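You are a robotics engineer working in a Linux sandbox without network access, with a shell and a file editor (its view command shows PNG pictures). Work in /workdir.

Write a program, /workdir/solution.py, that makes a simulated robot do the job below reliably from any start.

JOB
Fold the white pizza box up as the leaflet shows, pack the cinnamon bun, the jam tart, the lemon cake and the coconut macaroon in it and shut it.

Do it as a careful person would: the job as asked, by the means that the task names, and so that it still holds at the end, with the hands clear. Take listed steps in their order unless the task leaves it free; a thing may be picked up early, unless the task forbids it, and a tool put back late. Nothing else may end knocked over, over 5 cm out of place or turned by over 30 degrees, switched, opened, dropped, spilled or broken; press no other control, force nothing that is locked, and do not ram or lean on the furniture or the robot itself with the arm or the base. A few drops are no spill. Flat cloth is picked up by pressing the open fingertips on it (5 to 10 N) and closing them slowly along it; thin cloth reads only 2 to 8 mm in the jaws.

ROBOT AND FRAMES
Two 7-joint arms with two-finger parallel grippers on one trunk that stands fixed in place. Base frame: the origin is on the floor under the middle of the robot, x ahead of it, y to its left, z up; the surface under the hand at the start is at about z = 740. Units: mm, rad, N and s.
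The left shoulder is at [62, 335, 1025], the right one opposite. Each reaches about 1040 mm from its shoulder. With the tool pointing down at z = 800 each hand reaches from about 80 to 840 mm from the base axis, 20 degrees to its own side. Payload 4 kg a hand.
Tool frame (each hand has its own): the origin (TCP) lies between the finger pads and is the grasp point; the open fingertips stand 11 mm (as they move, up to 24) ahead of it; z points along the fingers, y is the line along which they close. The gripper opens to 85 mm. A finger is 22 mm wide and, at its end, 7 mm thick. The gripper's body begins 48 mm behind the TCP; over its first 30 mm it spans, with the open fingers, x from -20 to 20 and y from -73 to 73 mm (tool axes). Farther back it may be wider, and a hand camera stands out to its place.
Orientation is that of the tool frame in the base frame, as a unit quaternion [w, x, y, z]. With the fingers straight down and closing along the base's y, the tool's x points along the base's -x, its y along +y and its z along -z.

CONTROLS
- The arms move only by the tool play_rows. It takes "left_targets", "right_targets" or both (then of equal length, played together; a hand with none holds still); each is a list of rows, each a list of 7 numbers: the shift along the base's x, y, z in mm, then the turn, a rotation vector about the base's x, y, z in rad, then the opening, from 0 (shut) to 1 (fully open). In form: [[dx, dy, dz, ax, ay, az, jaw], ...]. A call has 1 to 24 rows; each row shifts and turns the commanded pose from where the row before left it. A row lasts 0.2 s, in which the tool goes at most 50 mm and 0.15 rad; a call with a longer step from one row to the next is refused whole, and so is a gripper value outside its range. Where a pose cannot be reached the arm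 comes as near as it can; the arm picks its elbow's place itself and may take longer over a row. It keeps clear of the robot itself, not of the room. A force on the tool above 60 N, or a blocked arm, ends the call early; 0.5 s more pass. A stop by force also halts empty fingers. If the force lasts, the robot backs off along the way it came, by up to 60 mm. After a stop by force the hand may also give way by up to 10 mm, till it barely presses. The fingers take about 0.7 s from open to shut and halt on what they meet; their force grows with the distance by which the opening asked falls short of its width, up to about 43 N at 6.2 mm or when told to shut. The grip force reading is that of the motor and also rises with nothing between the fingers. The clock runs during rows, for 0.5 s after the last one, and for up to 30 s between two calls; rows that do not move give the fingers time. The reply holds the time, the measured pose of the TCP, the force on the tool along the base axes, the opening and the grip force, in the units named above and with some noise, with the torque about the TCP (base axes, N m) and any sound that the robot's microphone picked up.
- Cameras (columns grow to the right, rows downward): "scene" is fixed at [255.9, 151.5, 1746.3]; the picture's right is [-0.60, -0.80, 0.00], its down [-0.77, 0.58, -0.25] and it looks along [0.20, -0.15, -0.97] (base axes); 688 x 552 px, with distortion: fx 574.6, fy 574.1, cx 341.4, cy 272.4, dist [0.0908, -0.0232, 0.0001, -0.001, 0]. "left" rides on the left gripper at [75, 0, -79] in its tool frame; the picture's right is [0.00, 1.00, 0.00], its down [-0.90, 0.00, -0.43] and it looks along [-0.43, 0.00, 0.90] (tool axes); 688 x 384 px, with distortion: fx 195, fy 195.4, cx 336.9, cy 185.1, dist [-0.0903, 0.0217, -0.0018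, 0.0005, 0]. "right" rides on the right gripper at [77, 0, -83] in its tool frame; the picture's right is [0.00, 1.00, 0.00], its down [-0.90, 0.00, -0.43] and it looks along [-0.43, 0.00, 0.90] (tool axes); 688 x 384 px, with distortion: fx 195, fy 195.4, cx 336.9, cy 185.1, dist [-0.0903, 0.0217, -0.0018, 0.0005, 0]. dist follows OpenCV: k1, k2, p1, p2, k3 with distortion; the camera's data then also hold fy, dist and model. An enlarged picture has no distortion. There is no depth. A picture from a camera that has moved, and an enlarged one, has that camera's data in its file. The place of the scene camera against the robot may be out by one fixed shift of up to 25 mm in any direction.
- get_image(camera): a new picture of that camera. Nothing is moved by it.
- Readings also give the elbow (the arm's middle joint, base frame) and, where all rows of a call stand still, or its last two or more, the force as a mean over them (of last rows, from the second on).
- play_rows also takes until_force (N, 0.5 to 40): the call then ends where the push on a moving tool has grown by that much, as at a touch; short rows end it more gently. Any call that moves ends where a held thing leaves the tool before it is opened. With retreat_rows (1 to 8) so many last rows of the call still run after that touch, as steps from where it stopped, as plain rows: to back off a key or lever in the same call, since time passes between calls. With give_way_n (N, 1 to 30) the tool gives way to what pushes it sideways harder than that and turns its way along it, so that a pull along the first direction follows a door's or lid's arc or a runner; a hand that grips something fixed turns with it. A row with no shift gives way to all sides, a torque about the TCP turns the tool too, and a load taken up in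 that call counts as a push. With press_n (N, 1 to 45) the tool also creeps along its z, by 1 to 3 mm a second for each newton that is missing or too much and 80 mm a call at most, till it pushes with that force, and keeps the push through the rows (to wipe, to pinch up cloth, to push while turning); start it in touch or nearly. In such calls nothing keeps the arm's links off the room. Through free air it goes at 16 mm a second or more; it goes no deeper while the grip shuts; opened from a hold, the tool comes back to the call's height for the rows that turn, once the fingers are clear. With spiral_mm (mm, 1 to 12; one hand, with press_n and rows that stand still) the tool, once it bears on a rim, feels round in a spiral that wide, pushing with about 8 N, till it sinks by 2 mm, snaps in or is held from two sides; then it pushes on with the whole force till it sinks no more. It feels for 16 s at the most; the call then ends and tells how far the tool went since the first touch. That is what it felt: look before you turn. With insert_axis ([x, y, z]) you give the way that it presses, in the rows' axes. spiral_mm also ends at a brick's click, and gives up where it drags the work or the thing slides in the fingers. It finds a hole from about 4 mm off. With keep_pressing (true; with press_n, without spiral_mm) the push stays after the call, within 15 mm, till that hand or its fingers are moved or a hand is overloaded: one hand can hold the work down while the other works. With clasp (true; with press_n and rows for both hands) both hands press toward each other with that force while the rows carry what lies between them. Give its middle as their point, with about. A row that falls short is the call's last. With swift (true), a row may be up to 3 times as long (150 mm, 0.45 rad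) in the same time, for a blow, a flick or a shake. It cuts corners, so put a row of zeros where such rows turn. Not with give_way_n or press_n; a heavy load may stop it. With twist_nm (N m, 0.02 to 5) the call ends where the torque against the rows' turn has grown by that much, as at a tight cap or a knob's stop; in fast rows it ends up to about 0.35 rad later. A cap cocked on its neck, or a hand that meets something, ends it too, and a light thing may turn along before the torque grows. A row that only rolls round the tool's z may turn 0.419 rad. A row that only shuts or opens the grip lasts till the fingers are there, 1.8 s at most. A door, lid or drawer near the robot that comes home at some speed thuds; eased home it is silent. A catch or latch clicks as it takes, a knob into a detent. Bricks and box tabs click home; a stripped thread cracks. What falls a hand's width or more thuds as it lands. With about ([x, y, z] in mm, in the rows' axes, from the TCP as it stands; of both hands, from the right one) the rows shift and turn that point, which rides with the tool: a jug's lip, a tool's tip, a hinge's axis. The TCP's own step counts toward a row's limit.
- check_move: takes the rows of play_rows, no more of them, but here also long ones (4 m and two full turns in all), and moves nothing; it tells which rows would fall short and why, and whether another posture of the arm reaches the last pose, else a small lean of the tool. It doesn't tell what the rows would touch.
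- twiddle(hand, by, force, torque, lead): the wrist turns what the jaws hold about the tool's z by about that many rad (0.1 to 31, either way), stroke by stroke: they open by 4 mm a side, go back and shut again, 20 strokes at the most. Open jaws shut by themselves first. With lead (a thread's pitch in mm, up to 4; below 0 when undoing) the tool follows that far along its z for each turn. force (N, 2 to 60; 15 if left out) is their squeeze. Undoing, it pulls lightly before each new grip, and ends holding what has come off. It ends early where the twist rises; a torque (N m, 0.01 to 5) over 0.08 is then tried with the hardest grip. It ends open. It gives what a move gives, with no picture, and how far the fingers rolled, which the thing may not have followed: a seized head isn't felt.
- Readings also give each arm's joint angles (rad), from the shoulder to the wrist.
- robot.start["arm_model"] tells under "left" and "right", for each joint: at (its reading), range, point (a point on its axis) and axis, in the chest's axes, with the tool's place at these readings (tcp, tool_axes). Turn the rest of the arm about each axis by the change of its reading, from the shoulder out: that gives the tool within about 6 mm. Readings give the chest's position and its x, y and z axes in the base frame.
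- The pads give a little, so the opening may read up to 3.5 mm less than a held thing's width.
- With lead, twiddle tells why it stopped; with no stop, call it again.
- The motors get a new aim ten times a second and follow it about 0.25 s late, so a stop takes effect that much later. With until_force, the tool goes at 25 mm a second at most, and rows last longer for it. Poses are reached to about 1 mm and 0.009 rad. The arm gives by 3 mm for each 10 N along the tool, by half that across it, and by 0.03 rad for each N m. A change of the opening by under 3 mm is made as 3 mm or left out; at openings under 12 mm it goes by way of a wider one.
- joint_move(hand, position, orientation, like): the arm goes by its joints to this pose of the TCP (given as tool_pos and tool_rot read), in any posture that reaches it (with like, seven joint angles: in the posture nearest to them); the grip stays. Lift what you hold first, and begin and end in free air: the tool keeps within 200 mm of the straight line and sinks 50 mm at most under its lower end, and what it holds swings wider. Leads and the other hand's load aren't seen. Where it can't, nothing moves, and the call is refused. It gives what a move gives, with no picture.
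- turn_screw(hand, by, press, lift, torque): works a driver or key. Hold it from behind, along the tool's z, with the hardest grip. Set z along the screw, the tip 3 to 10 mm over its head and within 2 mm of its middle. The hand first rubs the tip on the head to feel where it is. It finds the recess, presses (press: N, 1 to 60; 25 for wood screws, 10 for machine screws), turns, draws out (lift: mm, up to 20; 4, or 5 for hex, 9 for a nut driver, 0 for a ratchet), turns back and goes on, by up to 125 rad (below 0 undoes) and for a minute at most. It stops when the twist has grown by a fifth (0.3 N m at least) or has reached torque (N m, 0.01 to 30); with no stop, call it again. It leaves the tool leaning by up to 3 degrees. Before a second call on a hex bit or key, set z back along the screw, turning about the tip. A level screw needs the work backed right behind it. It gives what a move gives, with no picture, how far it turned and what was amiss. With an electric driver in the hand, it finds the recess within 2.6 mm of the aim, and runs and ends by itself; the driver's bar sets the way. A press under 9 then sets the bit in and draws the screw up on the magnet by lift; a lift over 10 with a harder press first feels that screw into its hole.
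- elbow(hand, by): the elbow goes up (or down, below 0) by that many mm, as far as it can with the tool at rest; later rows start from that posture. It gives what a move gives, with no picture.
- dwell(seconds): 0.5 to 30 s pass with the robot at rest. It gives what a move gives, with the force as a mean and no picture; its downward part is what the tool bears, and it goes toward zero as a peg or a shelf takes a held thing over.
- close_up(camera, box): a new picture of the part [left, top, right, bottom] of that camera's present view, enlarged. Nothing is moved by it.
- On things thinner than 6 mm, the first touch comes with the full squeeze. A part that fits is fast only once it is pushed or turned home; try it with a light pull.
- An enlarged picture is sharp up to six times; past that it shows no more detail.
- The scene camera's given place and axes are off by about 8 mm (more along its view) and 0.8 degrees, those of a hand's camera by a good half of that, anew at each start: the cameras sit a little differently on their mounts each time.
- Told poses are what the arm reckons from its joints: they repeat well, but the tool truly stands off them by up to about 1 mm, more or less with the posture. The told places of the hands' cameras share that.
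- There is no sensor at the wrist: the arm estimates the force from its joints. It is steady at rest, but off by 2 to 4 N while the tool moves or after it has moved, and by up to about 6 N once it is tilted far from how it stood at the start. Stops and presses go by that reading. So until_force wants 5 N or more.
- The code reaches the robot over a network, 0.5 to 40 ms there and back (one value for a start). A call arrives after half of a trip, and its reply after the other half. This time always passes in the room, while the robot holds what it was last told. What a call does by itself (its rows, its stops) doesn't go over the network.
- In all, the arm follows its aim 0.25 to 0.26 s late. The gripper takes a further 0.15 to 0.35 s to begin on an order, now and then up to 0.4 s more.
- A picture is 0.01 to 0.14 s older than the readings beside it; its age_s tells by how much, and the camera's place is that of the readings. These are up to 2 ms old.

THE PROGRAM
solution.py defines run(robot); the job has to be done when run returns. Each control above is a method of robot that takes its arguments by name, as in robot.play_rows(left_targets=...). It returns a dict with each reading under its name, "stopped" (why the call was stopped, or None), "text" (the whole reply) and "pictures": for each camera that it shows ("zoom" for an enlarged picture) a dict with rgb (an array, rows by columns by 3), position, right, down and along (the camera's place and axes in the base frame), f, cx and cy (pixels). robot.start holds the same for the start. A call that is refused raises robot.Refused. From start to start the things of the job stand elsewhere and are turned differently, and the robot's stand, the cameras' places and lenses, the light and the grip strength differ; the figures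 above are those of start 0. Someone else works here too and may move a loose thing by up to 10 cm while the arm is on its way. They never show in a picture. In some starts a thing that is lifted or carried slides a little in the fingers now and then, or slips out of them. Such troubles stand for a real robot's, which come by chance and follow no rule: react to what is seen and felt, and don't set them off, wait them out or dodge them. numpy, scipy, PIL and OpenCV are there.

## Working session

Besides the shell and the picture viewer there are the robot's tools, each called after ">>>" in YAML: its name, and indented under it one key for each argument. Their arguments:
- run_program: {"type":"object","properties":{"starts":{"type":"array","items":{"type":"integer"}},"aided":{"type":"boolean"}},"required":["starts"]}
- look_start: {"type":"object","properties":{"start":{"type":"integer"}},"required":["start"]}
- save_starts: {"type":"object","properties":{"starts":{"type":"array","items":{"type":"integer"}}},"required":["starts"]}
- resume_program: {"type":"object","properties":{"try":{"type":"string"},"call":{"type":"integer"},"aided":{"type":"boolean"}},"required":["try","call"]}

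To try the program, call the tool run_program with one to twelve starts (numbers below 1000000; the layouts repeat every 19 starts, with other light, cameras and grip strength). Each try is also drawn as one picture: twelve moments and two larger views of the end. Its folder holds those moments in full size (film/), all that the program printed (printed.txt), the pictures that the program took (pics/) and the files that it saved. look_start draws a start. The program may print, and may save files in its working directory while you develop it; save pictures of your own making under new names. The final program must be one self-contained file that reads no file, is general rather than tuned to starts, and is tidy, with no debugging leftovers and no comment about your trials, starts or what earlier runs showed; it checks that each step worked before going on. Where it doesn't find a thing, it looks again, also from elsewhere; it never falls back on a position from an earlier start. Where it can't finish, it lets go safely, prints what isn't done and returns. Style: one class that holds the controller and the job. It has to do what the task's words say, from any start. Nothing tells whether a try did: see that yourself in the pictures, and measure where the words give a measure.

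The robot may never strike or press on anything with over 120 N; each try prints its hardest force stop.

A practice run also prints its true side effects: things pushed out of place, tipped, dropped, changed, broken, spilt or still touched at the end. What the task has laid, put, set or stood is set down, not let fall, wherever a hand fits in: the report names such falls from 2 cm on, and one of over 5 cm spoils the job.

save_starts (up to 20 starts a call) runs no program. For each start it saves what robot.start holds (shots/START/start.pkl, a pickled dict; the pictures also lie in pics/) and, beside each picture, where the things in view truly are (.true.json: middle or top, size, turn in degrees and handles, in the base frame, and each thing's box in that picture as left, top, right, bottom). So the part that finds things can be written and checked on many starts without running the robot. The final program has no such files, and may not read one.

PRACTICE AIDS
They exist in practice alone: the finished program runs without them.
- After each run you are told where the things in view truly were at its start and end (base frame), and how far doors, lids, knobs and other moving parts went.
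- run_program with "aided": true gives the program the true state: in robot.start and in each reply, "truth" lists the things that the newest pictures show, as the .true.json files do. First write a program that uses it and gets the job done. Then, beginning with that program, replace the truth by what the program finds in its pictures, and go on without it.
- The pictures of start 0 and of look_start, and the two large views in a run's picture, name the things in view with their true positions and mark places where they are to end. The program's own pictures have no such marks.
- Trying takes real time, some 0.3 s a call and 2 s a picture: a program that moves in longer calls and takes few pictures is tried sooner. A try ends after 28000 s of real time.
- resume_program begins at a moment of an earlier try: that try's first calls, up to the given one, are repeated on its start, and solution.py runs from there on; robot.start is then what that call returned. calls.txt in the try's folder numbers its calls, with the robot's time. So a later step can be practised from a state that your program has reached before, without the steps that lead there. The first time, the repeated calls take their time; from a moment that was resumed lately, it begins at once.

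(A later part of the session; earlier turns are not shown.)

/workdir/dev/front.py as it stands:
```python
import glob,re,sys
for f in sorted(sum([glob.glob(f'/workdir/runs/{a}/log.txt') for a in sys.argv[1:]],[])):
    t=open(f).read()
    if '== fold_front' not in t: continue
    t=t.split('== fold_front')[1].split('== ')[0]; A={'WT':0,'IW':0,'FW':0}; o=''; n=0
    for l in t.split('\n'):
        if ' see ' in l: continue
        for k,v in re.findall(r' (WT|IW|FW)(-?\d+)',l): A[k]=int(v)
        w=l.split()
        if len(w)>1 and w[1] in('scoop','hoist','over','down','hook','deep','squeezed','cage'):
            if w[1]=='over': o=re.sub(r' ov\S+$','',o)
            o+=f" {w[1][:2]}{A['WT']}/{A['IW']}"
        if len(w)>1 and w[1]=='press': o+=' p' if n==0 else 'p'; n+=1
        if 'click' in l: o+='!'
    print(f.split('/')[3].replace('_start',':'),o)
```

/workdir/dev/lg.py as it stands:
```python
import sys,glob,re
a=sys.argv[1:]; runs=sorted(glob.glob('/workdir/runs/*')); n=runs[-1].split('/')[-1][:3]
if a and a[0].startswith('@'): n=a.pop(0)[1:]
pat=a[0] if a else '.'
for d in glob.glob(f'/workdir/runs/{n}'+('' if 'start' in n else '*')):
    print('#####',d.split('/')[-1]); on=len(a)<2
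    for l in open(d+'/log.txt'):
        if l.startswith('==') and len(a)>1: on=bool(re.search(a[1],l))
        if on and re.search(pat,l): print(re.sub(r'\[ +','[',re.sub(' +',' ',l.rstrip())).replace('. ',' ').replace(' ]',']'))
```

>>> run_program:
  starts: [45,76,78,84,88,18,94,72]
  aided: true

```text
start 45: the program ran to its end; ended at 956 s after 534 calls; force stops 0; side effects: none; picture: runs/072_start45/film.png
truly, at the start (base frame, mm): white pizza box middle [369.0, -206.0, 741.0], turned -146.0 degrees; cinnamon bun middle [333.0, 201.0, 759.0], turned -98.0 degrees; white pizza box inside top [370.0, -208.0, 743.0], turned -146.0 degrees; jam tart middle [321.0, 117.0, 759.0], turned -18.0 degrees; lemon cake middle [417.0, 189.0, 760.0], turned 62.0 degrees; coconut macaroon middle [404.0, 105.0, 761.0], turned 142.0 degrees; white pizza box left lid wing middle [561.0, -331.0, 741.0], turned to 0.0 degrees (shut 90.0, open 0.0); white pizza box left back ear middle [511.0, -238.0, 741.0], turned to 0.0 degrees (shut 90.0, open 0.0); white pizza box lid middle [483.0, -379.0, 741.0], turned to 0.0 degrees (shut 90.0, open 0.0); pizza box leaflet middle [729.0, -184.0, 873.0], turned -93.0 degrees; white pizza box back wall middle [427.0, -295.0, 741.0], turned to -0.0 degrees (shut 90.0, open 0.0); white pizza box lid flap middle [537.0, -459.0, 741.0], turned to 0.0 degrees (shut 90.0, open 0.0); white pizza box left side middle [453.0, -150.0, 741.0], turned to -0.0 degrees (shut 90.0, open 0.0); white pizza box right lid wing middle [410.0, -432.0, 741.0], turned to 0.0 degrees (shut 90.0, open 0.0); white pizza box right back ear middle [343.0, -350.0, 741.0], turned to 0.0 degrees (shut 90.0, open 0.0); small cake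 board middle [369.0, 153.0, 744.0], turned 82.0 degrees
truly, at the end (base frame, mm): white pizza box middle [397.0, -220.0, 741.0], turned -164.0 degrees; cinnamon bun middle [432.0, -242.0, 753.0], turned -99.0 degrees; white pizza box inside top [397.0, -222.0, 743.0], turned -164.0 degrees; jam tart middle [364.0, -203.0, 753.0], turned -17.0 degrees; lemon cake middle [378.0, -258.0, 754.0], turned 62.0 degrees; coconut macaroon middle [415.0, -188.0, 755.0], turned 141.0 degrees; white pizza box right back ear middle [370.0, -308.0, 766.0], turned to 92.7 degrees (shut 90.0, open 0.0); white pizza box back wall middle [419.0, -300.0, 766.0], turned to 87.9 degrees (shut 90.0, open 0.0); white pizza box left back ear middle [465.0, -281.0, 766.0], turned to 93.6 degrees (shut 90.0, open 0.0); white pizza box lid middle [399.0, -227.0, 789.0], turned to 93.3 degrees (shut 90.0, open 0.0); white pizza box right lid wing middle [330.0, -243.0, 770.0], turned to 93.6 degrees (shut 90.0, open 0.0); white pizza box right side middle [323.0, -241.0, 766.0], turned to 89.4 degrees (shut 90.0, open 0.0); small red t-shirt middle [673.0, -551.0, 772.0], its own corners (two of the hem, then the upper outer ends) [[594.0, -555.0, 741.0], [666.0, -547.0, 741.0], [722.0, -649.0, 741.0], [618.0, -474.0, 741.0]], the middle of its top edge [757.0, -573.0, 745.0], 20% lying open; white pizza box left lid wing middle [465.0, -205.0, 770.0], turned to 96.5 degrees (shut 90.0, open 0.0); white pizza box left side middle [470.0, -200.0, 766.0], turned to 90.3 degrees (shut 90.0, open 0.0); white pizza box wall top middle [376.0, -145.0, 791.0], turned to 80.7 degrees (shut 90.0, open 0.0)
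truly, parts that move: white pizza box left lid wing turns from 90 (shut) to 0 (open) degrees: 0 at the start, 0 to 165.2 on the way, 96.5 at the end; white pizza box left back ear turns from 90 (shut) to 0 (open) degrees: 0 at the start, -72.7 to 164.6 on the way, 93.6 at the end; white pizza box lid turns from 90 (shut) to 0 (open) degrees: 0 at the start, -1.4 to 93.3 on the way, 93.3 at the end; white pizza box back wall turns from 90 (shut) to 0 (open) degrees: -0 at the start, -1 to 90.6 on the way, 87.9 at the end; white pizza box lid flap turns from 90 (shut) to 0 (open) degrees: 0 at the start, -1.6 to 109.5 on the way, 86.5 at the end; white pizza box left side turns from 90 (shut) to 0 (open) degrees: -0 at the start, -0 to 159.1 on the way, 90.3 at the end; white pizza box right lid wing turns from 90 (shut) to 0 (open) degrees: 0 at the start, 0 to 160.3 on the way, 93.6 at the end; white pizza box right back ear turns from 90 (shut) to 0 (open) degrees: 0 at the start, -39.7 to 161 on the way, 92.7 at the end

start 76: the program ran to its end; ended at 896 s after 505 calls; force stops 0; side effects: none; picture: runs/072_start76/film.png
truly, at the start (base frame, mm): white pizza box middle [530.0, -80.0, 741.0], turned 164.0 degrees; cinnamon bun middle [423.0, 157.0, 759.0], turned 9.0 degrees; white pizza box inside top [529.0, -82.0, 743.0], turned 164.0 degrees; jam tart middle [506.0, 170.0, 759.0], turned 89.0 degrees; lemon cake middle [410.0, 240.0, 760.0], turned 169.0 degrees; coconut macaroon middle [492.0, 253.0, 761.0], turned -111.0 degrees; small cake board middle [458.0, 205.0, 744.0], turned -171.0 degrees; white pizza box right side middle [432.0, -53.0, 741.0], turned to -0.0 degrees (shut 90.0, open 0.0); white pizza box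 right back ear middle [404.0, -155.0, 741.0], turned to 0.0 degrees (shut 90.0, open 0.0); white pizza box back wall middle [501.0, -183.0, 741.0], turned to -0.0 degrees (shut 90.0, open 0.0); white pizza box right front ear middle [462.0, 50.0, 741.0], turned to -0.0 degrees (shut 90.0, open 0.0); white pizza box front wall middle [558.0, 22.0, 741.0], turned to -0.0 degrees (shut 90.0, open 0.0); white pizza box right lid wing middle [385.0, -258.0, 741.0], turned to 0.0 degrees (shut 90.0, open 0.0); white pizza box left side middle [627.0, -108.0, 741.0], turned to -0.0 degrees (shut 90.0, open 0.0); white pizza box lid middle [473.0, -280.0, 741.0], turned to 0.0 degrees (shut 90.0, open 0.0); white pizza box wall top middle [566.0, 49.0, 741.0], turned to -0.0 degrees (shut 90.0, open 0.0)
truly, at the end (base frame, mm): white pizza box middle [510.0, -58.0, 741.0], turned -180.0 degrees; cinnamon bun middle [538.0, -88.0, 753.0], turned 9.0 degrees; white pizza box inside top [510.0, -60.0, 743.0], turned -180.0 degrees; jam tart middle [481.0, -32.0, 753.0], turned 90.0 degrees; lemon cake middle [481.0, -85.0, 754.0], turned 170.0 degrees; coconut macaroon middle [537.0, -32.0, 755.0], turned -111.0 degrees; small cake board middle [458.0, 205.0, 744.0], turned -171.0 degrees; white pizza box right back ear middle [461.0, -136.0, 766.0], turned to 91.0 degrees (shut 90.0, open 0.0); white pizza box back wall middle [510.0, -141.0, 766.0], turned to 87.5 degrees (shut 90.0, open 0.0)
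truly, parts that move: white pizza box right side turns from 90 (shut) to 0 (open) degrees: -0 at the start, -0 to 159.1 on the way, 89.9 at the end; white pizza box right back ear turns from 90 (shut) to 0 (open) degrees: 0 at the start, -72.9 to 166.2 on the way, 91 at the end; white pizza box back wall turns from 90 (shut) to 0 (open) degrees: -0 at the start, -0.7 to 90.5 on the way, 87.5 at the end; white pizza box right front ear turns from 90 (shut) to 0 (open) degrees: -0 at the start, -72.9 to 147.8 on the way, 89.6 at the end; white pizza box front wall turns from 90 (shut) to 0 (open) degrees: -0 at the start, -0 to 90.7 on the way, 89.4 at the end; white pizza box right lid wing turns from 90 (shut) to 0 (open) degrees: 0 at the start, 0 to 162.4 on the way, 95 at the end; white pizza box left side turns from 90 (shut) to 0 (open) degrees: -0 at the start, -0 to 159.3 on the way, 90.2 at the end; white pizza box lid turns from 90 (shut) to 0 (open) degrees: 0 at the start, -1.5 to 91.5 on the way, 91.5 at the end

start 78: the program ran to its end; ended at 966 s after 561 calls; force stops 1, the hardest at 60 N; side effects: none; picture: runs/072_start78/film.png
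truly, at the start (base frame, mm): white pizza box middle [507.0, -249.0, 741.0], turned -168.0 degrees; cinnamon bun middle [438.0, 136.0, 759.0], turned -15.0 degrees; white pizza box inside top [507.0, -251.0, 743.0], turned -168.0 degrees; jam tart middle [519.0, 115.0, 759.0], turned 65.0 degrees; lemon cake middle [459.0, 217.0, 760.0], turned 145.0 degrees; coconut macaroon middle [541.0, 196.0, 761.0], turned -135.0 degrees; small cake board middle [489.0, 166.0, 744.0], turned 165.0 degrees; white pizza box back wall middle [529.0, -353.0, 741.0], turned to -0.0 degrees (shut 90.0, open 0.0); white pizza box right side middle [408.0, -271.0, 741.0], turned to -0.0 degrees (shut 90.0, open 0.0); white pizza box left side middle [605.0, -228.0, 741.0], turned to -0.0 degrees (shut 90.0, open 0.0); white pizza box front wall middle [484.0, -145.0, 741.0], turned to -0.0 degrees (shut 90.0, open 0.0); white pizza box right back ear middle [430.0, -374.0, 741.0], turned to 0.0 degrees (shut 90.0, open 0.0); white pizza box left back ear middle [628.0, -331.0, 741.0], turned to 0.0 degrees (shut 90.0, open 0.0); white pizza box wall top middle [478.0, -118.0, 741.0], turned to -0.0 degrees (shut 90.0, open 0.0); white pizza box right front ear middle [385.0, -166.0, 741.0], turned to -0.0 degrees (shut 90.0, open 0.0); white pizza box left front ear middle [582.0, -123.0, 741.0], turned to -0.0 degrees (shut 90.0, open 0.0)
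truly, at the end (base frame, mm): white pizza box middle [483.0, -47.0, 741.0], turned -177.0 degrees; cinnamon bun middle [513.0, -76.0, 753.0], turned -15.0 degrees; white pizza box inside top [483.0, -49.0, 743.0], turned -177.0 degrees; jam tart middle [454.0, -24.0, 753.0], turned 64.0 degrees; lemon cake middle [457.0, -79.0, 754.0], turned 146.0 degrees; coconut macaroon middle [508.0, -20.0, 755.0], turned -135.0 degrees; small cake board middle [489.0, 166.0, 744.0], turned 165.0 degrees; white pizza box right back ear middle [438.0, -127.0, 766.0], turned to 90.7 degrees (shut 90.0, open 0.0); white pizza box back wall middle [487.0, -130.0, 766.0], turned to 87.5 degrees (shut 90.0, open 0.0)
truly, parts that move: white pizza box back wall turns from 90 (shut) to 0 (open) degrees: -0 at the start, -0.3 to 90.5 on the way, 87.5 at the end; white pizza box right side turns from 90 (shut) to 0 (open) degrees: -0 at the start, -0 to 158.3 on the way, 90.1 at the end; white pizza box left side turns from 90 (shut) to 0 (open) degrees: -0 at the start, -0 to 158.9 on the way, 90.2 at the end; white pizza box front wall turns from 90 (shut) to 0 (open) degrees: -0 at the start, -0 to 91.2 on the way, 89.4 at the end; white pizza box right back ear turns from 90 (shut) to 0 (open) degrees: 0 at the start, -70.2 to 156.6 on the way, 90.7 at the end; white pizza box left back ear turns from 90 (shut) to 0 (open) degrees: 0 at the start, -72.2 to 161.4 on the way, 91.5 at the end; white pizza box wall top turns from 90 (shut) to 0 (open) degrees: -0 at the start, -3.5 to 98 on the way, 86.8 at the end; white pizza box right front ear turns from 90 (shut) to 0 (open) degrees: -0 at the start, -70.2 to 145.6 on the way, 89.6 at the end

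start 84: the program ran to its end; ended at 956 s after 548 calls; force stops 1, the hardest at 60 N; side effects: none; picture: runs/072_start84/film.png
truly, at the start (base frame, mm): white pizza box middle [619.0, -272.0, 741.0], turned 158.0 degrees; cinnamon bun middle [530.0, 26.0, 759.0], turned 48.0 degrees; white pizza box inside top [619.0, -274.0, 743.0], turned 158.0 degrees; jam tart middle [587.0, 88.0, 759.0], turned 128.0 degrees; lemon cake middle [468.0, 82.0, 760.0], turned -152.0 degrees; coconut macaroon middle [524.0, 144.0, 761.0], turned -72.0 degrees; white pizza box right back ear middle [487.0, -333.0, 741.0], turned to 0.0 degrees (shut 90.0, open 0.0); white pizza box right side middle [525.0, -235.0, 741.0], turned to -0.0 degrees (shut 90.0, open 0.0); small cake board middle [527.0, 85.0, 744.0], turned -132.0 degrees; white pizza box back wall middle [580.0, -371.0, 741.0], turned to -0.0 degrees (shut 90.0, open 0.0); white pizza box right lid wing middle [457.0, -434.0, 741.0], turned to 0.0 degrees (shut 90.0, open 0.0); white pizza box right front ear middle [565.0, -135.0, 741.0], turned to -0.0 degrees (shut 90.0, open 0.0); white pizza box lid middle [543.0, -465.0, 741.0], turned to 0.0 degrees (shut 90.0, open 0.0); white pizza box front wall middle [659.0, -173.0, 741.0], turned to -0.0 degrees (shut 90.0, open 0.0); white pizza box wall top middle [669.0, -147.0, 741.0], turned to -0.0 degrees (shut 90.0, open 0.0); white pizza box left back ear middle [674.0, -408.0, 741.0], turned to 0.0 degrees (shut 90.0, open 0.0)
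truly, at the end (base frame, mm): white pizza box middle [514.0, -141.0, 741.0], turned -170.0 degrees; cinnamon bun middle [548.0, -165.0, 753.0], turned 32.0 degrees; white pizza box inside top [515.0, -142.0, 743.0], turned -170.0 degrees; jam tart middle [483.0, -121.0, 753.0], turned 129.0 degrees; lemon cake middle [491.0, -175.0, 754.0], turned -152.0 degrees; coconut macaroon middle [537.0, -110.0, 755.0], turned -72.0 degrees; white pizza box right back ear middle [479.0, -224.0, 766.0], turned to 94.3 degrees (shut 90.0, open 0.0); white pizza box back wall middle [529.0, -222.0, 766.0], turned to 88.0 degrees (shut 90.0, open 0.0); white pizza box right lid wing middle [445.0, -156.0, 772.0], turned to 93.5 degrees (shut 90.0, open 0.0); white pizza box left back ear middle [576.0, -207.0, 766.0], turned to 94.7 degrees (shut 90.0, open 0.0); white pizza box right side middle [439.0, -154.0, 766.0], turned to 89.1 degrees (shut 90.0, open 0.0); white pizza box lid middle [515.0, -147.0, 791.0], turned to 91.4 degrees (shut 90.0, open 0.0)
truly, parts that move: white pizza box right back ear turns from 90 (shut) to 0 (open) degrees: 0 at the start, -21.4 to 163.6 on the way, 94.3 at the end; white pizza box right side turns from 90 (shut) to 0 (open) degrees: -0 at the start, -0 to 143.9 on the way, 89.1 at the end; white pizza box back wall turns from 90 (shut) to 0 (open) degrees: -0 at the start, -0.7 to 90.7 on the way, 88 at the end; white pizza box right lid wing turns from 90 (shut) to 0 (open) degrees: 0 at the start, 0 to 160 on the way, 93.5 at the end; white pizza box right front ear turns from 90 (shut) to 0 (open) degrees: -0 at the start, -21.4 to 149.4 on the way, 89.6 at the end; white pizza box lid turns from 90 (shut) to 0 (open) degrees: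 0 at the start, -1.4 to 91.4 on the way, 91.4 at the end; white pizza box front wall turns from 90 (shut) to 0 (open) degrees: -0 at the start, -0 to 91.6 on the way, 89.4 at the end; white pizza box wall top turns from 90 (shut) to 0 (open) degrees: -0 at the start, -0 to 98.1 on the way, 85.2 at the end

start 88: the program ran to its end; ended at 891 s after 509 calls; force stops 0; side effects: none; picture: runs/072_start88/film.png
truly, at the start (base frame, mm): white pizza box middle [518.0, -2.0, 741.0], turned -166.0 degrees; cinnamon bun middle [597.0, 335.0, 759.0], turned -111.0 degrees; white pizza box inside top [518.0, -4.0, 743.0], turned -166.0 degrees; jam tart middle [567.0, 257.0, 759.0], turned -31.0 degrees; lemon cake middle [675.0, 305.0, 760.0], turned 49.0 degrees; coconut macaroon middle [645.0, 227.0, 761.0], turned 129.0 degrees; small cake board middle [621.0, 281.0, 744.0], turned 69.0 degrees; white pizza box right side middle [420.0, -28.0, 741.0], turned to -0.0 degrees (shut 90.0, open 0.0); white pizza box right back ear middle [446.0, -130.0, 741.0], turned to 0.0 degrees (shut 90.0, open 0.0); white pizza box right front ear middle [393.0, 77.0, 741.0], turned to -0.0 degrees (shut 90.0, open 0.0); white pizza box inner wall middle [478.0, 154.0, 741.0], turned to 0.0 degrees (shut 90.0, open 0.0); white pizza box back wall middle [544.0, -105.0, 741.0], turned to -0.0 degrees (shut 90.0, open 0.0); white pizza box front wall middle [491.0, 100.0, 741.0], turned to -0.0 degrees (shut 90.0, open 0.0); white pizza box left front ear middle [589.0, 127.0, 741.0], turned to -0.0 degrees (shut 90.0, open 0.0); white pizza box wall top middle [484.0, 127.0, 741.0], turned to -0.0 degrees (shut 90.0, open 0.0); white pizza box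 right lid wing middle [482.0, -229.0, 741.0], turned to 0.0 degrees (shut 90.0, open 0.0)
truly, at the end (base frame, mm): white pizza box middle [509.0, -41.0, 741.0], turned -180.0 degrees; cinnamon bun middle [537.0, -71.0, 753.0], turned -113.0 degrees; white pizza box inside top [509.0, -43.0, 743.0], turned -180.0 degrees; jam tart middle [482.0, -14.0, 753.0], turned -30.0 degrees; lemon cake middle [480.0, -72.0, 754.0], turned 49.0 degrees; coconut macaroon middle [535.0, -16.0, 755.0], turned 128.0 degrees; small cake board middle [621.0, 281.0, 744.0], turned 69.0 degrees
truly, parts that move: white pizza box right side turns from 90 (shut) to 0 (open) degrees: -0 at the start, -0 to 159.6 on the way, 90 at the end; white pizza box right back ear turns from 90 (shut) to 0 (open) degrees: 0 at the start, -74.3 to 167.9 on the way, 91.7 at the end; white pizza box right front ear turns from 90 (shut) to 0 (open) degrees: -0 at the start, -74.3 to 148.2 on the way, 89.6 at the end; white pizza box inner wall turns from 90 (shut) to 0 (open) degrees: 0 at the start, -1.4 to 109 on the way, 92.6 at the end; white pizza box back wall turns from 90 (shut) to 0 (open) degrees: -0 at the start, -0.4 to 90.7 on the way, 87.7 at the end; white pizza box front wall turns from 90 (shut) to 0 (open) degrees: -0 at the start, -0.1 to 90.6 on the way, 89.4 at the end; white pizza box left front ear turns from 90 (shut) to 0 (open) degrees: -0 at the start, -72.6 to 150.8 on the way, 89.6 at the end; white pizza box wall top turns from 90 (shut) to 0 (open) degrees: -0 at the start, -1 to 97.7 on the way, 86.6 at the end

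start 18: the program ran to its end; ended at 853 s after 497 calls; force stops 0; side effects: none; picture: runs/072_start18/film.png
truly, at the start (base frame, mm): white pizza box middle [382.0, -202.0, 741.0], turned 11.0 degrees; cinnamon bun middle [509.0, 250.0, 759.0], turned 133.0 degrees; white pizza box inside top [382.0, -201.0, 743.0], turned 11.0 degrees; jam tart middle [452.0, 312.0, 759.0], turned -147.0 degrees; lemon cake middle [448.0, 193.0, 760.0], turned -67.0 degrees; coconut macaroon middle [390.0, 254.0, 761.0], turned 13.0 degrees; small cake board middle [450.0, 252.0, 744.0], turned -47.0 degrees; white pizza box right back ear middle [461.0, -79.0, 741.0], turned to 0.0 degrees (shut 90.0, open 0.0); white pizza box back wall middle [362.0, -98.0, 741.0], turned to -0.0 degrees (shut 90.0, open 0.0); white pizza box right lid wing middle [431.0, 22.0, 741.0], turned to 0.0 degrees (shut 90.0, open 0.0); white pizza box right side middle [481.0, -183.0, 741.0], turned to -0.0 degrees (shut 90.0, open 0.0); white pizza box lid middle [342.0, 1.0, 741.0], turned to 0.0 degrees (shut 90.0, open 0.0); white pizza box left back ear middle [263.0, -118.0, 741.0], turned to 0.0 degrees (shut 90.0, open 0.0); white pizza box left lid wing middle [252.0, -13.0, 741.0], turned to 0.0 degrees (shut 90.0, open 0.0); white pizza box lid flap middle [323.0, 96.0, 741.0], turned to 0.0 degrees (shut 90.0, open 0.0); pizza box leaflet middle [757.0, -156.0, 873.0], turned -78.0 degrees
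truly, at the end (base frame, mm): white pizza box middle [423.0, -212.0, 741.0], turned -2.0 degrees; cinnamon bun middle [450.0, -184.0, 753.0], turned 133.0 degrees; white pizza box inside top [423.0, -211.0, 743.0], turned -2.0 degrees; jam tart middle [395.0, -239.0, 753.0], turned -147.0 degrees; lemon cake middle [448.0, 193.0, 760.0], turned -67.0 degrees; coconut macaroon middle [390.0, 254.0, 761.0], turned 13.0 degrees; white pizza box left lid wing middle [358.0, -57.0, 849.0], turned to 96.5 degrees (shut 90.0, open 0.0); white pizza box left side middle [347.0, -210.0, 766.0], turned to 90.9 degrees (shut 90.0, open 0.0); white pizza box left back ear middle [377.0, -137.0, 766.0], turned to 99.9 degrees (shut 90.0, open 0.0); white pizza box wall top middle [421.0, -291.0, 791.0], turned to 87.5 degrees (shut 90.0, open 0.0); white pizza box lid flap middle [429.0, -7.0, 912.0], turned to 62.6 degrees (shut 90.0, open 0.0); white pizza box lid middle [428.0, -47.0, 834.0], turned to 8.6 degrees (shut 90.0, open 0.0); white pizza box inner wall middle [421.0, -287.0, 767.0], turned to 91.7 degrees (shut 90.0, open 0.0); white pizza box front wall middle [421.0, -294.0, 766.0], turned to 89.4 degrees (shut 90.0, open 0.0); white pizza box back wall middle [426.0, -113.0, 758.0], turned to 42.5 degrees (shut 90.0, open 0.0); white pizza box right lid wing middle [498.0, -61.0, 849.0], turned to 96.1 degrees (shut 90.0, open 0.0)
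truly, parts that move: white pizza box right back ear turns from 90 (shut) to 0 (open) degrees: 0 at the start, -73.1 to 160.3 on the way, 90.1 at the end; white pizza box back wall turns from 90 (shut) to 0 (open) degrees: -0 at the start, -0.3 to 84.3 on the way, 42.5 at the end; white pizza box right lid wing turns from 90 (shut) to 0 (open) degrees: 0 at the start, 0 to 164.3 on the way, 96.1 at the end; white pizza box right side turns from 90 (shut) to 0 (open) degrees: -0 at the start, -0 to 159.2 on the way, 90.5 at the end; white pizza box lid turns from 90 (shut) to 0 (open) degrees: 0 at the start, -1.6 to 22.6 on the way, 8.6 at the end; white pizza box left back ear turns from 90 (shut) to 0 (open) degrees: 0 at the start, -72.9 to 170.6 on the way, 99.9 at the end; white pizza box left lid wing turns from 90 (shut) to 0 (open) degrees: 0 at the start, 0 to 164.7 on the way, 96.5 at the end; white pizza box lid flap turns from 90 (shut) to 0 (open) degrees: 0 at the start, -1.2 to 110.1 on the way, 62.6 at the end

start 94: the program ran to its end; ended at 941 s after 531 calls; force stops 0; side effects: none; picture: runs/072_start94/film.png
truly, at the start (base frame, mm): white pizza box middle [382.0, -202.0, 741.0], turned 11.0 degrees; cinnamon bun middle [509.0, 250.0, 759.0], turned 133.0 degrees; white pizza box inside top [382.0, -201.0, 743.0], turned 11.0 degrees; jam tart middle [452.0, 312.0, 759.0], turned -147.0 degrees; lemon cake middle [448.0, 193.0, 760.0], turned -67.0 degrees; coconut macaroon middle [390.0, 254.0, 761.0], turned 13.0 degrees; white pizza box right side middle [481.0, -183.0, 741.0], turned to -0.0 degrees (shut 90.0, open 0.0); white pizza box right back ear middle [461.0, -79.0, 741.0], turned to 0.0 degrees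 (shut 90.0, open 0.0); pizza box leaflet middle [757.0, -156.0, 873.0], turned -78.0 degrees; white pizza box right front ear middle [502.0, -288.0, 741.0], turned to -0.0 degrees (shut 90.0, open 0.0); white pizza box back wall middle [362.0, -98.0, 741.0], turned to -0.0 degrees (shut 90.0, open 0.0); white pizza box right lid wing middle [431.0, 22.0, 741.0], turned to 0.0 degrees (shut 90.0, open 0.0); small cake board middle [450.0, 252.0, 744.0], turned -47.0 degrees; white pizza box front wall middle [403.0, -307.0, 741.0], turned to -0.0 degrees (shut 90.0, open 0.0); white pizza box wall top middle [408.0, -334.0, 741.0], turned to -0.0 degrees (shut 90.0, open 0.0); white pizza box lid middle [342.0, 1.0, 741.0], turned to 0.0 degrees (shut 90.0, open 0.0)
truly, at the end (base frame, mm): white pizza box middle [421.0, -213.0, 741.0], turned -2.0 degrees; cinnamon bun middle [449.0, -183.0, 753.0], turned 133.0 degrees; white pizza box inside top [421.0, -211.0, 743.0], turned -2.0 degrees; jam tart middle [392.0, -236.0, 753.0], turned -147.0 degrees; lemon cake middle [395.0, -182.0, 754.0], turned -67.0 degrees; coconut macaroon middle [446.0, -240.0, 755.0], turned 13.0 degrees; white pizza box wall top middle [419.0, -292.0, 790.0], turned to 93.4 degrees (shut 90.0, open 0.0); white pizza box front wall middle [419.0, -295.0, 766.0], turned to 89.4 degrees (shut 90.0, open 0.0); white pizza box lid flap middle [419.0, -284.0, 770.0], turned to 87.3 degrees (shut 90.0, open 0.0); white pizza box inner wall middle [419.0, -288.0, 766.0], turned to 85.8 degrees (shut 90.0, open 0.0); white pizza box lid middle [421.0, -206.0, 790.0], turned to 92.3 degrees (shut 90.0, open 0.0); small cake board middle [450.0, 252.0, 744.0], turned -47.0 degrees; white pizza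 box left lid wing middle [351.0, -207.0, 772.0], turned to 96.2 degrees (shut 90.0, open 0.0); white pizza box left side middle [345.0, -211.0, 766.0], turned to 91.2 degrees (shut 90.0, open 0.0); white pizza box right lid wing middle [491.0, -212.0, 772.0], turned to 96.1 degrees (shut 90.0, open 0.0); white pizza box right side middle [497.0, -215.0, 766.0], turned to 90.2 degrees (shut 90.0, open 0.0)
truly, parts that move: white pizza box right side turns from 90 (shut) to 0 (open) degrees: -0 at the start, -0 to 159.3 on the way, 90.2 at the end; white pizza box right back ear turns from 90 (shut) to 0 (open) degrees: 0 at the start, -73.3 to 163.9 on the way, 95.8 at the end; white pizza box right front ear turns from 90 (shut) to 0 (open) degrees: -0 at the start, -73.3 to 149.1 on the way, 89.6 at the end; white pizza box back wall turns from 90 (shut) to 0 (open) degrees: -0 at the start, -0.5 to 90.7 on the way, 88.9 at the end; white pizza box right lid wing turns from 90 (shut) to 0 (open) degrees: 0 at the start, 0 to 164.5 on the way, 96.1 at the end; white pizza box front wall turns from 90 (shut) to 0 (open) degrees: -0 at the start, -0 to 91.1 on the way, 89.4 at the end; white pizza box wall top turns from 90 (shut) to 0 (open) degrees: -0 at the start, -1 to 98.3 on the way, 93.4 at the end; white pizza box lid turns from 90 (shut) to 0 (open) degrees: 0 at the start, -1.6 to 92.3 on the way, 92.3 at the end

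start 72: the program ran to its end; ended at 927 s after 531 calls; force stops 1, the hardest at 60 N; side effects: none; picture: runs/072_start72/film.png
truly, at the start (base frame, mm): white pizza box middle [619.0, -294.0, 742.0], turned -160.0 degrees; cinnamon bun middle [533.0, -11.0, 759.0], turned 90.0 degrees; white pizza box inside top [619.0, -295.0, 743.0], turned -160.0 degrees; jam tart middle [533.0, 73.0, 759.0], turned 170.0 degrees; lemon cake middle [449.0, -11.0, 760.0], turned -110.0 degrees; coconut macaroon middle [449.0, 73.0, 761.0], turned -30.0 degrees; white pizza box right side middle [523.0, -328.0, 742.0], turned to 0.0 degrees (shut 90.0, open 0.0); white pizza box right front ear middle [487.0, -227.0, 742.0], turned to -0.0 degrees (shut 90.0, open 0.0); white pizza box right back ear middle [559.0, -427.0, 742.0], turned to 0.0 degrees (shut 90.0, open 0.0); white pizza box front wall middle [583.0, -194.0, 742.0], turned to -0.0 degrees (shut 90.0, open 0.0); white pizza box back wall middle [655.0, -394.0, 742.0], turned to 0.2 degrees (shut 90.0, open 0.0); white pizza box wall top middle [573.0, -168.0, 742.0], turned to 0.0 degrees (shut 90.0, open 0.0); white pizza box inner wall middle [564.0, -142.0, 742.0], turned to 0.0 degrees (shut 90.0, open 0.0); small cake board middle [491.0, 31.0, 744.0], turned -90.0 degrees; white pizza box right lid wing middle [604.0, -523.0, 743.0], turned to -0.0 degrees (shut 90.0, open 0.0); white pizza box left side middle [714.0, -259.0, 742.0], turned to 0.0 degrees (shut 90.0, open 0.0)
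truly, at the end (base frame, mm): white pizza box middle [471.0, -196.0, 741.0], turned -172.0 degrees; cinnamon bun middle [502.0, -223.0, 753.0], turned 90.0 degrees; white pizza box inside top [471.0, -198.0, 743.0], turned -172.0 degrees; jam tart middle [439.0, -174.0, 753.0], turned 171.0 degrees; lemon cake middle [447.0, -229.0, 754.0], turned -111.0 degrees; coconut macaroon middle [496.0, -165.0, 755.0], turned -29.0 degrees; white pizza box right back ear middle [432.0, -278.0, 766.0], turned to 94.0 degrees (shut 90.0, open 0.0); white pizza box back wall middle [481.0, -278.0, 766.0], turned to 87.9 degrees (shut 90.0, open 0.0); white pizza box left back ear middle [530.0, -267.0, 766.0], turned to 89.8 degrees (shut 90.0, open 0.0); white pizza box lid middle [471.0, -203.0, 791.0], turned to 91.4 degrees (shut 90.0, open 0.0); white pizza box right side middle [395.0, -206.0, 766.0], turned to 89.8 degrees (shut 90.0, open 0.0); white pizza box left lid wing middle [540.0, -190.0, 773.0], turned to 96.4 degrees (shut 90.0, open 0.0); white pizza box left side middle [547.0, -186.0, 766.0], turned to 89.1 degrees (shut 90.0, open 0.0); white pizza box wall top middle [460.0, -118.0, 791.0], turned to 84.6 degrees (shut 90.0, open 0.0); white pizza box lid flap middle [461.0, -126.0, 772.0], turned to 88.2 degrees (shut 90.0, open 0.0); white pizza box inner wall middle [461.0, -122.0, 767.0], turned to 94.6 degrees (shut 90.0, open 0.0)
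truly, parts that move: white pizza box right side turns from 90 (shut) to 0 (open) degrees: 0 at the start, 0 to 159.2 on the way, 89.8 at the end; white pizza box right front ear turns from 90 (shut) to 0 (open) degrees: -0 at the start, -73 to 148.7 on the way, 89.6 at the end; white pizza box right back ear turns from 90 (shut) to 0 (open) degrees: 0 at the start, -73 to 169.5 on the way, 94 at the end; white pizza box front wall turns from 90 (shut) to 0 (open) degrees: -0 at the start, -0 to 91.5 on the way, 89.4 at the end; white pizza box back wall turns from 90 (shut) to 0 (open) degrees: 0.2 at the start, -0.2 to 90.6 on the way, 87.9 at the end; white pizza box wall top turns from 90 (shut) to 0 (open) degrees: 0 at the start, 0 to 98.4 on the way, 84.6 at the end; white pizza box inner wall turns from 90 (shut) to 0 (open) degrees: 0 at the start, -0.7 to 108.8 on the way, 94.6 at the end; white pizza box right lid wing turns from 90 (shut) to 0 (open) degrees: -0 at the start, -0 to 163.5 on the way, 95.6 at the end
```

```bash
cd /workdir; python3 dev/front.py '072_*'; python3 dev/lg.py @072 'FAILED|BAD|NOT-OK|stopped|Stop|thud' | cut -c1-230; python3 dev/lg.py @072_start18 . 'pack' | tail -40 | cut -c1-170
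```

```text
072:18  sc22/33 ho3/-5 ov75/14 do93/18 ho56/6 de98/57 sq93/68 ca71/109 p!pp
072:45  sc10/42 ho-2/1 ov55/32 do97/32 ho55/16 de97/60 sq92/68 ca77/92 ca75/95 ppppppp ho78/101! de78/101 sq80/101 ca80/101p
072:72  sc17/36 ho1/-1 ov60/21 do98/17 ho55/11 de97/58 sq96/64 ca84/81 ca78/91 ho56/48 de88/73 sq72/101 ca72/109 p!pp
072:76  sc15/36 ho-1/-1 ov69/21 do89/30 ho54/14 de97/59 sq92/69 ca70/108! pp
072:78  sc10/42 ho-4/2 ov57/31 do97/31 ho56/16 de97/59 sq93/68 ca71/109 p!pp
072:84  sc15/35 ho1/-4 ov57/20 do97/14 ho54/8 de98/58 sq95/65 ca84/81 ca79/90 ho54/46 de89/72 sq79/89 ca71/109! pp
072:88  sc15/37 ho-1/-1 ov70/21 do87/28 ho50/14 de98/59 sq93/68 ca72/102! pp
072:94  sc15/39 ho-1/-2 ov69/20 do89/29 ho54/13 de98/59 sq88/75 ca71/109 p!pp
##### 072_start45
 ! 219 play_rows ['stages', 'fold_front', 'roll_inner'] ['stopped in row 4 (left hand): the held thing left the tool; the commanded pose is now the measured one']
251 see fold_front 0.70 mv0 FW=47 err(-0.1,-0.2,-0.1) FW-43 IW-74 BAD
 ! 419 play_rows ['pack_all', 'pack', 'pick'] ["stopped in row 15 (left hand): the force on the tool changed by as much as was asked; the commanded pose now lies on the row's line, as far along as the tool got"]
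 ! 445 play_rows ['pack_all', 'pack', 'pick'] ["stopped in row 15 (left hand): the force on the tool changed by as much as was asked; the commanded pose now lies on the row's line, as far along as the tool got"]
 ! 471 play_rows ['pack_all', 'pack', 'pick'] ["stopped in row 14 (left hand): the force on the tool changed by as much as was asked; the commanded pose now lies on the row's line, as far along as the tool got"]
 ! 497 play_rows ['pack_all', 'pack', 'pick'] ["stopped in row 15 (left hand): the force on the tool changed by as much as was asked; the commanded pose now lies on the row's line, as far along as the tool got"]
##### 072_start88
 ! 386 play_rows ['pack_all', 'pack', 'pick'] ["stopped in row 15 (left hand): the force on the tool changed by as much as was asked; the commanded pose now lies on the row's line, as far along as the tool got"]
 ! 395 play_rows ['pack', 'set_down', 'carry_to'] ['stopped in row 8 (left hand): the held thing left the tool; the commanded pose is now the measured one']
 ! 414 play_rows ['pack_all', 'pack', 'pick'] ["stopped in row 15 (left hand): the force on the tool changed by as much as was asked; the commanded pose now lies on the row's line, as far along as the tool got"]
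 ! 416 play_rows ['pack', 'pick', 'grip'] ['stopped in row 3 (left hand): the held thing left the tool; the commanded pose is now the measured one']
 ! 418 play_rows ['pick', 'grip'] ['stopped in row 1 (left hand): the held thing left the tool; the commanded pose is now the measured one']
 ! 444 play_rows ['pack_all', 'pack', 'pick'] ["stopped in row 15 (left hand): the force on the tool changed by as much as was asked; the commanded pose now lies on the row's line, as far along as the tool got"]
 ! 470 play_rows ['pack_all', 'pack', 'pick'] ["stopped in row 15 (left hand): the force on the tool changed by as much as was asked; the commanded pose now lies on the row's line, as far along as the tool got"]
 ! 472 play_rows ['pack', 'pick', 'grip'] ['stopped in row 3 (left hand): the held thing left the tool; the commanded pose is now the measured one']
##### 072_start72
 ! 205 play_rows ['fold_front', 'raise_front', 'grip'] ['stopped in row 1 (right hand): the force on the tool passed its limit at 60 N (the readings are from after the stop); the commanded pose is now the measured one']
 ! 224 play_rows ['stages', 'fold_front', 'roll_inner'] ['stopped in row 7 (left hand): the held thing left the tool; the commanded pose is now the measured one']
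 ! 246 play_rows ['stages', 'fold_front', 'roll_inner'] ['stopped in row 4 (left hand): the held thing left the tool; the commanded pose is now the measured one']
 ! 414 play_rows ['pack_all', 'pack', 'pick'] ["stopped in row 15 (left hand): the force on the tool changed by as much as was asked; the commanded pose now lies on the row's line, as far along as the tool got"]
 ! 416 play_rows ['pack', 'pick', 'grip'] ['stopped in row 3 (left hand): the held thing left the tool; the commanded pose is now the measured one']
 ! 442 play_rows ['pack_all', 'pack', 'pick'] ["stopped in row 15 (left hand): the force on the tool changed by as much as was asked; the commanded pose now lies on the row's line, as far along as the tool got"]
 ! 468 play_rows ['pack_all', 'pack', 'pick'] ["stopped in row 14 (left hand): the force on the tool changed by as much as was asked; the commanded pose now lies on the row's line, as far along as the tool got"]
 ! 494 play_rows ['pack_all', 'pack', 'pick'] ["stopped in row 15 (left hand): the force on the tool changed by as much as was asked; the commanded pose now lies on the row's line, as far along as the tool got"]
##### 072_start84
78 see stand_up 0.81 mv6 nS=104 nBE=-8 nS=104 err(0.7,0.8,0.1) nS-33 nFE-12 BAD
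 ! 216 play_rows ['fold_front', 'raise_front', 'grip'] ['stopped in row 1 (right hand): the force on the tool passed its limit at 60 N (the readings are from after the stop); the commanded pose is now the measured one']
 ! 235 play_rows ['stages', 'fold_front', 'roll_inner'] ['stopped in row 7 (left hand): the held thing left the tool; the commanded pose is now the measured one']
 ! 239 play_rows ['stages', 'fold_front', 'roll_inner'] ['stopped in row 4 (left hand): the held thing left the tool; the commanded pose is now the measured one']
 ! 433 play_rows ['pack_all', 'pack', 'pick'] ["stopped in row 15 (left hand): the force on the tool changed by as much as was asked; the commanded pose now lies on the row's line, as far along as the tool got"]
 ! 459 play_rows ['pack_all', 'pack', 'pick'] ["stopped in row 15 (left hand): the force on the tool changed by as much as was asked; the commanded pose now lies on the row's line, as far along as the tool got"]
 ! 485 play_rows ['pack_all', 'pack', 'pick'] ["stopped in row 15 (left hand): the force on the tool changed by as much as was asked; the commanded pose now lies on the row's line, as far along as the tool got"]
 ! 511 play_rows ['pack_all', 'pack', 'pick'] ["stopped in row 14 (left hand): the force on the tool changed by as much as was asked; the commanded pose now lies on the row's line, as far along as the tool got"]
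##### 072_start78
 ! 259 play_rows ['fold_front', 'raise_front', 'grip'] ['stopped in row 1 (right hand): the force on the tool passed its limit at 60 N (the readings are from after the stop); the commanded pose is now the measured one']
 ! 278 play_rows ['stages', 'fold_front', 'roll_inner'] ['stopped in row 7 (left hand): the held thing left the tool; the commanded pose is now the measured one']
417 see hold 0.65 mv2 err(-2.9,0.6,-1.5) FL-7 BAD
 ! 446 play_rows ['pack_all', 'pack', 'pick'] ["stopped in row 14 (left hand): the force on the tool changed by as much as was asked; the commanded pose now lies on the row's line, as far along as the tool got"]
 ! 472 play_rows ['pack_all', 'pack', 'pick'] ["stopped in row 15 (left hand): the force on the tool changed by as much as was asked; the commanded pose now lies on the row's line, as far along as the tool got"]
 ! 498 play_rows ['pack_all', 'pack', 'pick'] ["stopped in row 14 (left hand): the force on the tool changed by as much as was asked; the commanded pose now lies on the row's line, as far along as the tool got"]
 ! 524 play_rows ['pack_all', 'pack', 'pick'] ["stopped in row 15 (left hand): the force on the tool changed by as much as was asked; the commanded pose now lies on the row's line, as far along as the tool got"]
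##### 072_start18
 ! 252 play_rows ['stages', 'fold_front', 'roll_inner'] ['stopped in row 7 (right hand): the held thing left the tool; the commanded pose is now the measured one']
 ! 430 play_rows ['pack_all', 'pack', 'pick'] ["stopped in row 14 (left hand): the force on the tool changed by as much as was asked; the commanded pose now lies on the row's line, as far along as the tool got"]
 ! 432 play_rows ['pack', 'pick', 'grip'] ['stopped in row 3 (left hand): the held thing left the tool; the commanded pose is now the measured one']
 ! 459 play_rows ['pack_all', 'pack', 'pick'] ["stopped in row 15 (left hand): the force on the tool changed by as much as was asked; the commanded pose now lies on the row's line, as far along as the tool got"]
FAILED JobFailed('the lemon cake is not to be seen')
##### 072_start76
 ! 221 play_rows ['stages', 'fold_front', 'roll_inner'] ['stopped in row 7 (left hand): the held thing left the tool; the commanded pose is now the measured one']
 ! 388 play_rows ['pack_all', 'pack', 'pick'] ["stopped in row 15 (left hand): the force on the tool changed by as much as was asked; the commanded pose now lies on the row's line, as far along as the tool got"]
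 ! 390 play_rows ['pack', 'pick', 'grip'] ['stopped in row 3 (left hand): the held thing left the tool; the commanded pose is now the measured one']
 ! 416 play_rows ['pack_all', 'pack', 'pick'] ["stopped in row 15 (left hand): the force on the tool changed by as much as was asked; the commanded pose now lies on the row's line, as far along as the tool got"]
 ! 442 play_rows ['pack_all', 'pack', 'pick'] ["stopped in row 15 (left hand): the force on the tool changed by as much as was asked; the commanded pose now lies on the row's line, as far along as the tool got"]
 ! 468 play_rows ['pack_all', 'pack', 'pick'] ["stopped in row 16 (left hand): the force on the tool changed by as much as was asked; the commanded pose now lies on the row's line, as far along as the tool got"]
##### 072_start94
 ! 381 play_rows ['pack_all', 'pack', 'pick'] ["stopped in row 14 (left hand): the force on the tool changed by as much as was asked; the commanded pose now lies on the row's line, as far along as the tool got"]
 ! 383 play_rows ['pack', 'pick', 'grip'] ['stopped in row 3 (left hand): the held thing left the tool; the commanded pose is now the measured one']
 ! 410 play_rows ['pack_all', 'pack', 'pick'] ["stopped in row 14 (left hand): the force on the tool changed by as much as was asked; the commanded pose now lies on the row's line, as far along as the tool got"]
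 ! 438 play_rows ['pack_all', 'pack', 'pick'] ["stopped in row 15 (left hand): the force on the tool changed by as much as was asked; the commanded pose now lies on the row's line, as far along as the tool got"]
 ! 465 play_rows ['pack_all', 'pack', 'pick'] ["stopped in row 14 (left hand): the force on the tool changed by as much as was asked; the commanded pose now lies on the row's line, as far along as the tool got"]
 ! 468 play_rows ['pack_all', 'pack', 'pick'] ['stopped in row 2 (left hand): the held thing left the tool; the commanded pose is now the measured one']
 ! 491 play_rows ['pack_all', 'pack', 'pick'] ["stopped in row 15 (left hand): the force on the tool changed by as much as was asked; the commanded pose now lies on the row's line, as far along as the tool got"]
 ! 493 play_rows ['pack', 'pick', 'grip'] ['stopped in row 3 (left hand): the held thing left the tool; the commanded pose is now the measured one']
530 see shut 0.81 mv5 LID=84 BW=95 err(-0.2,6.4,-0.2) LID-8 BAD
##### 072_start18
== pack_all call 420 t 721.0
423 wide cinnamon bun 0.91 [-70.8 464.9] err[1 1.]
426 close cinnamon bun 0.91 [-72.8 462.9] err[-1 -1.]
429 hover cinnamon bun 0.87 [-73.8 464] err[-2 0.1]
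 ! 430 play_rows ['pack_all', 'pack', 'pick'] ["stopped in row 14 (left hand): the force on the tool changed by as much as was asked; the commanded pose now lies on the r
430 touch l[-74.4 464.7 8.9] P[-3 -3 -2] w63.2/0.0 box(0.4,-1.0,-0.2) LID9
 ! 432 play_rows ['pack', 'pick', 'grip'] ['stopped in row 3 (left hand): the held thing left the tool; the commanded pose is now the measured one']
434 grip cinnamon bun l[-72.5 463.1 10.9] P[-2 -1 0] w46.8/0.6 box(0.4,-1.0,-0.2)
443 see set_down 0.80 mv2 err(0.0,-0.9,0.1)
445 placed l[-27.3 29.4 3.9] P[-4 -1 0] w46.8/0.7 box(-0.0,0.9,-0.1) BW43
450 close cinnamon bun 0.69 [-26 28.9] err[-0 -1.5]
452 wide jam tart 0.99 [-10.6 526.2] err[1 1.]
455 close jam tart 0.98 [-11.7 524.2] err[-0 -1.]
458 hover jam tart 0.91 [-9.8 522.1] err[1.9 -3.1]
 ! 459 play_rows ['pack_all', 'pack', 'pick'] ["stopped in row 15 (left hand): the force on the tool changed by as much as was asked; the commanded pose now lies on the r
459 touch l[-10 523.3 9] P[-3 -2 -1] w62.4/0.4 box(-0.0,1.0,-0.0)
461 grip jam tart l[-11.9 524.6 10.8] P[-4 -3 0] w46.1/1.0 box(-0.0,1.0,-0.0)
470 see set_down 0.76 mv0 err(0.3,-0.7,-0.0)
472 placed l[27.7 -27 4.9] P[-2 -2 1] w46.1/1.1 box(-0.3,0.7,0.0)
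477 close jam tart 0.93 [28 -28.] err[1.1 -0.4]
480 wide lemon cake 0.60 [-8.1 409.8] err[3.1 3.9]
483 close lemon cake 0.63 [-7.2 405.8] err[4 -0.1]
485 wide lemon cake 0.05 [-99.1 467] err[-87.9 61.1]
487 wide lemon cake 0.00 [16.9 408] err[28.1 2]
489 wide lemon cake 0.00 [51.8 -34.8] err[63 -440.8]
491 wide lemon cake 0.00 [15.7 403] err[26.9 -2.9]
493 wide lemon cake 0.00 [15.7 403] err[26.9 -2.9]
495 wide lemon cake 0.01 [-10 382.9] err[1.2 -23.1]
497 wide lemon cake 0.06 [201.2 148.1] err[212.4 -257.8]
FAILED JobFailed('the lemon cake is not to be seen')
real 1261 sim 853.1
```

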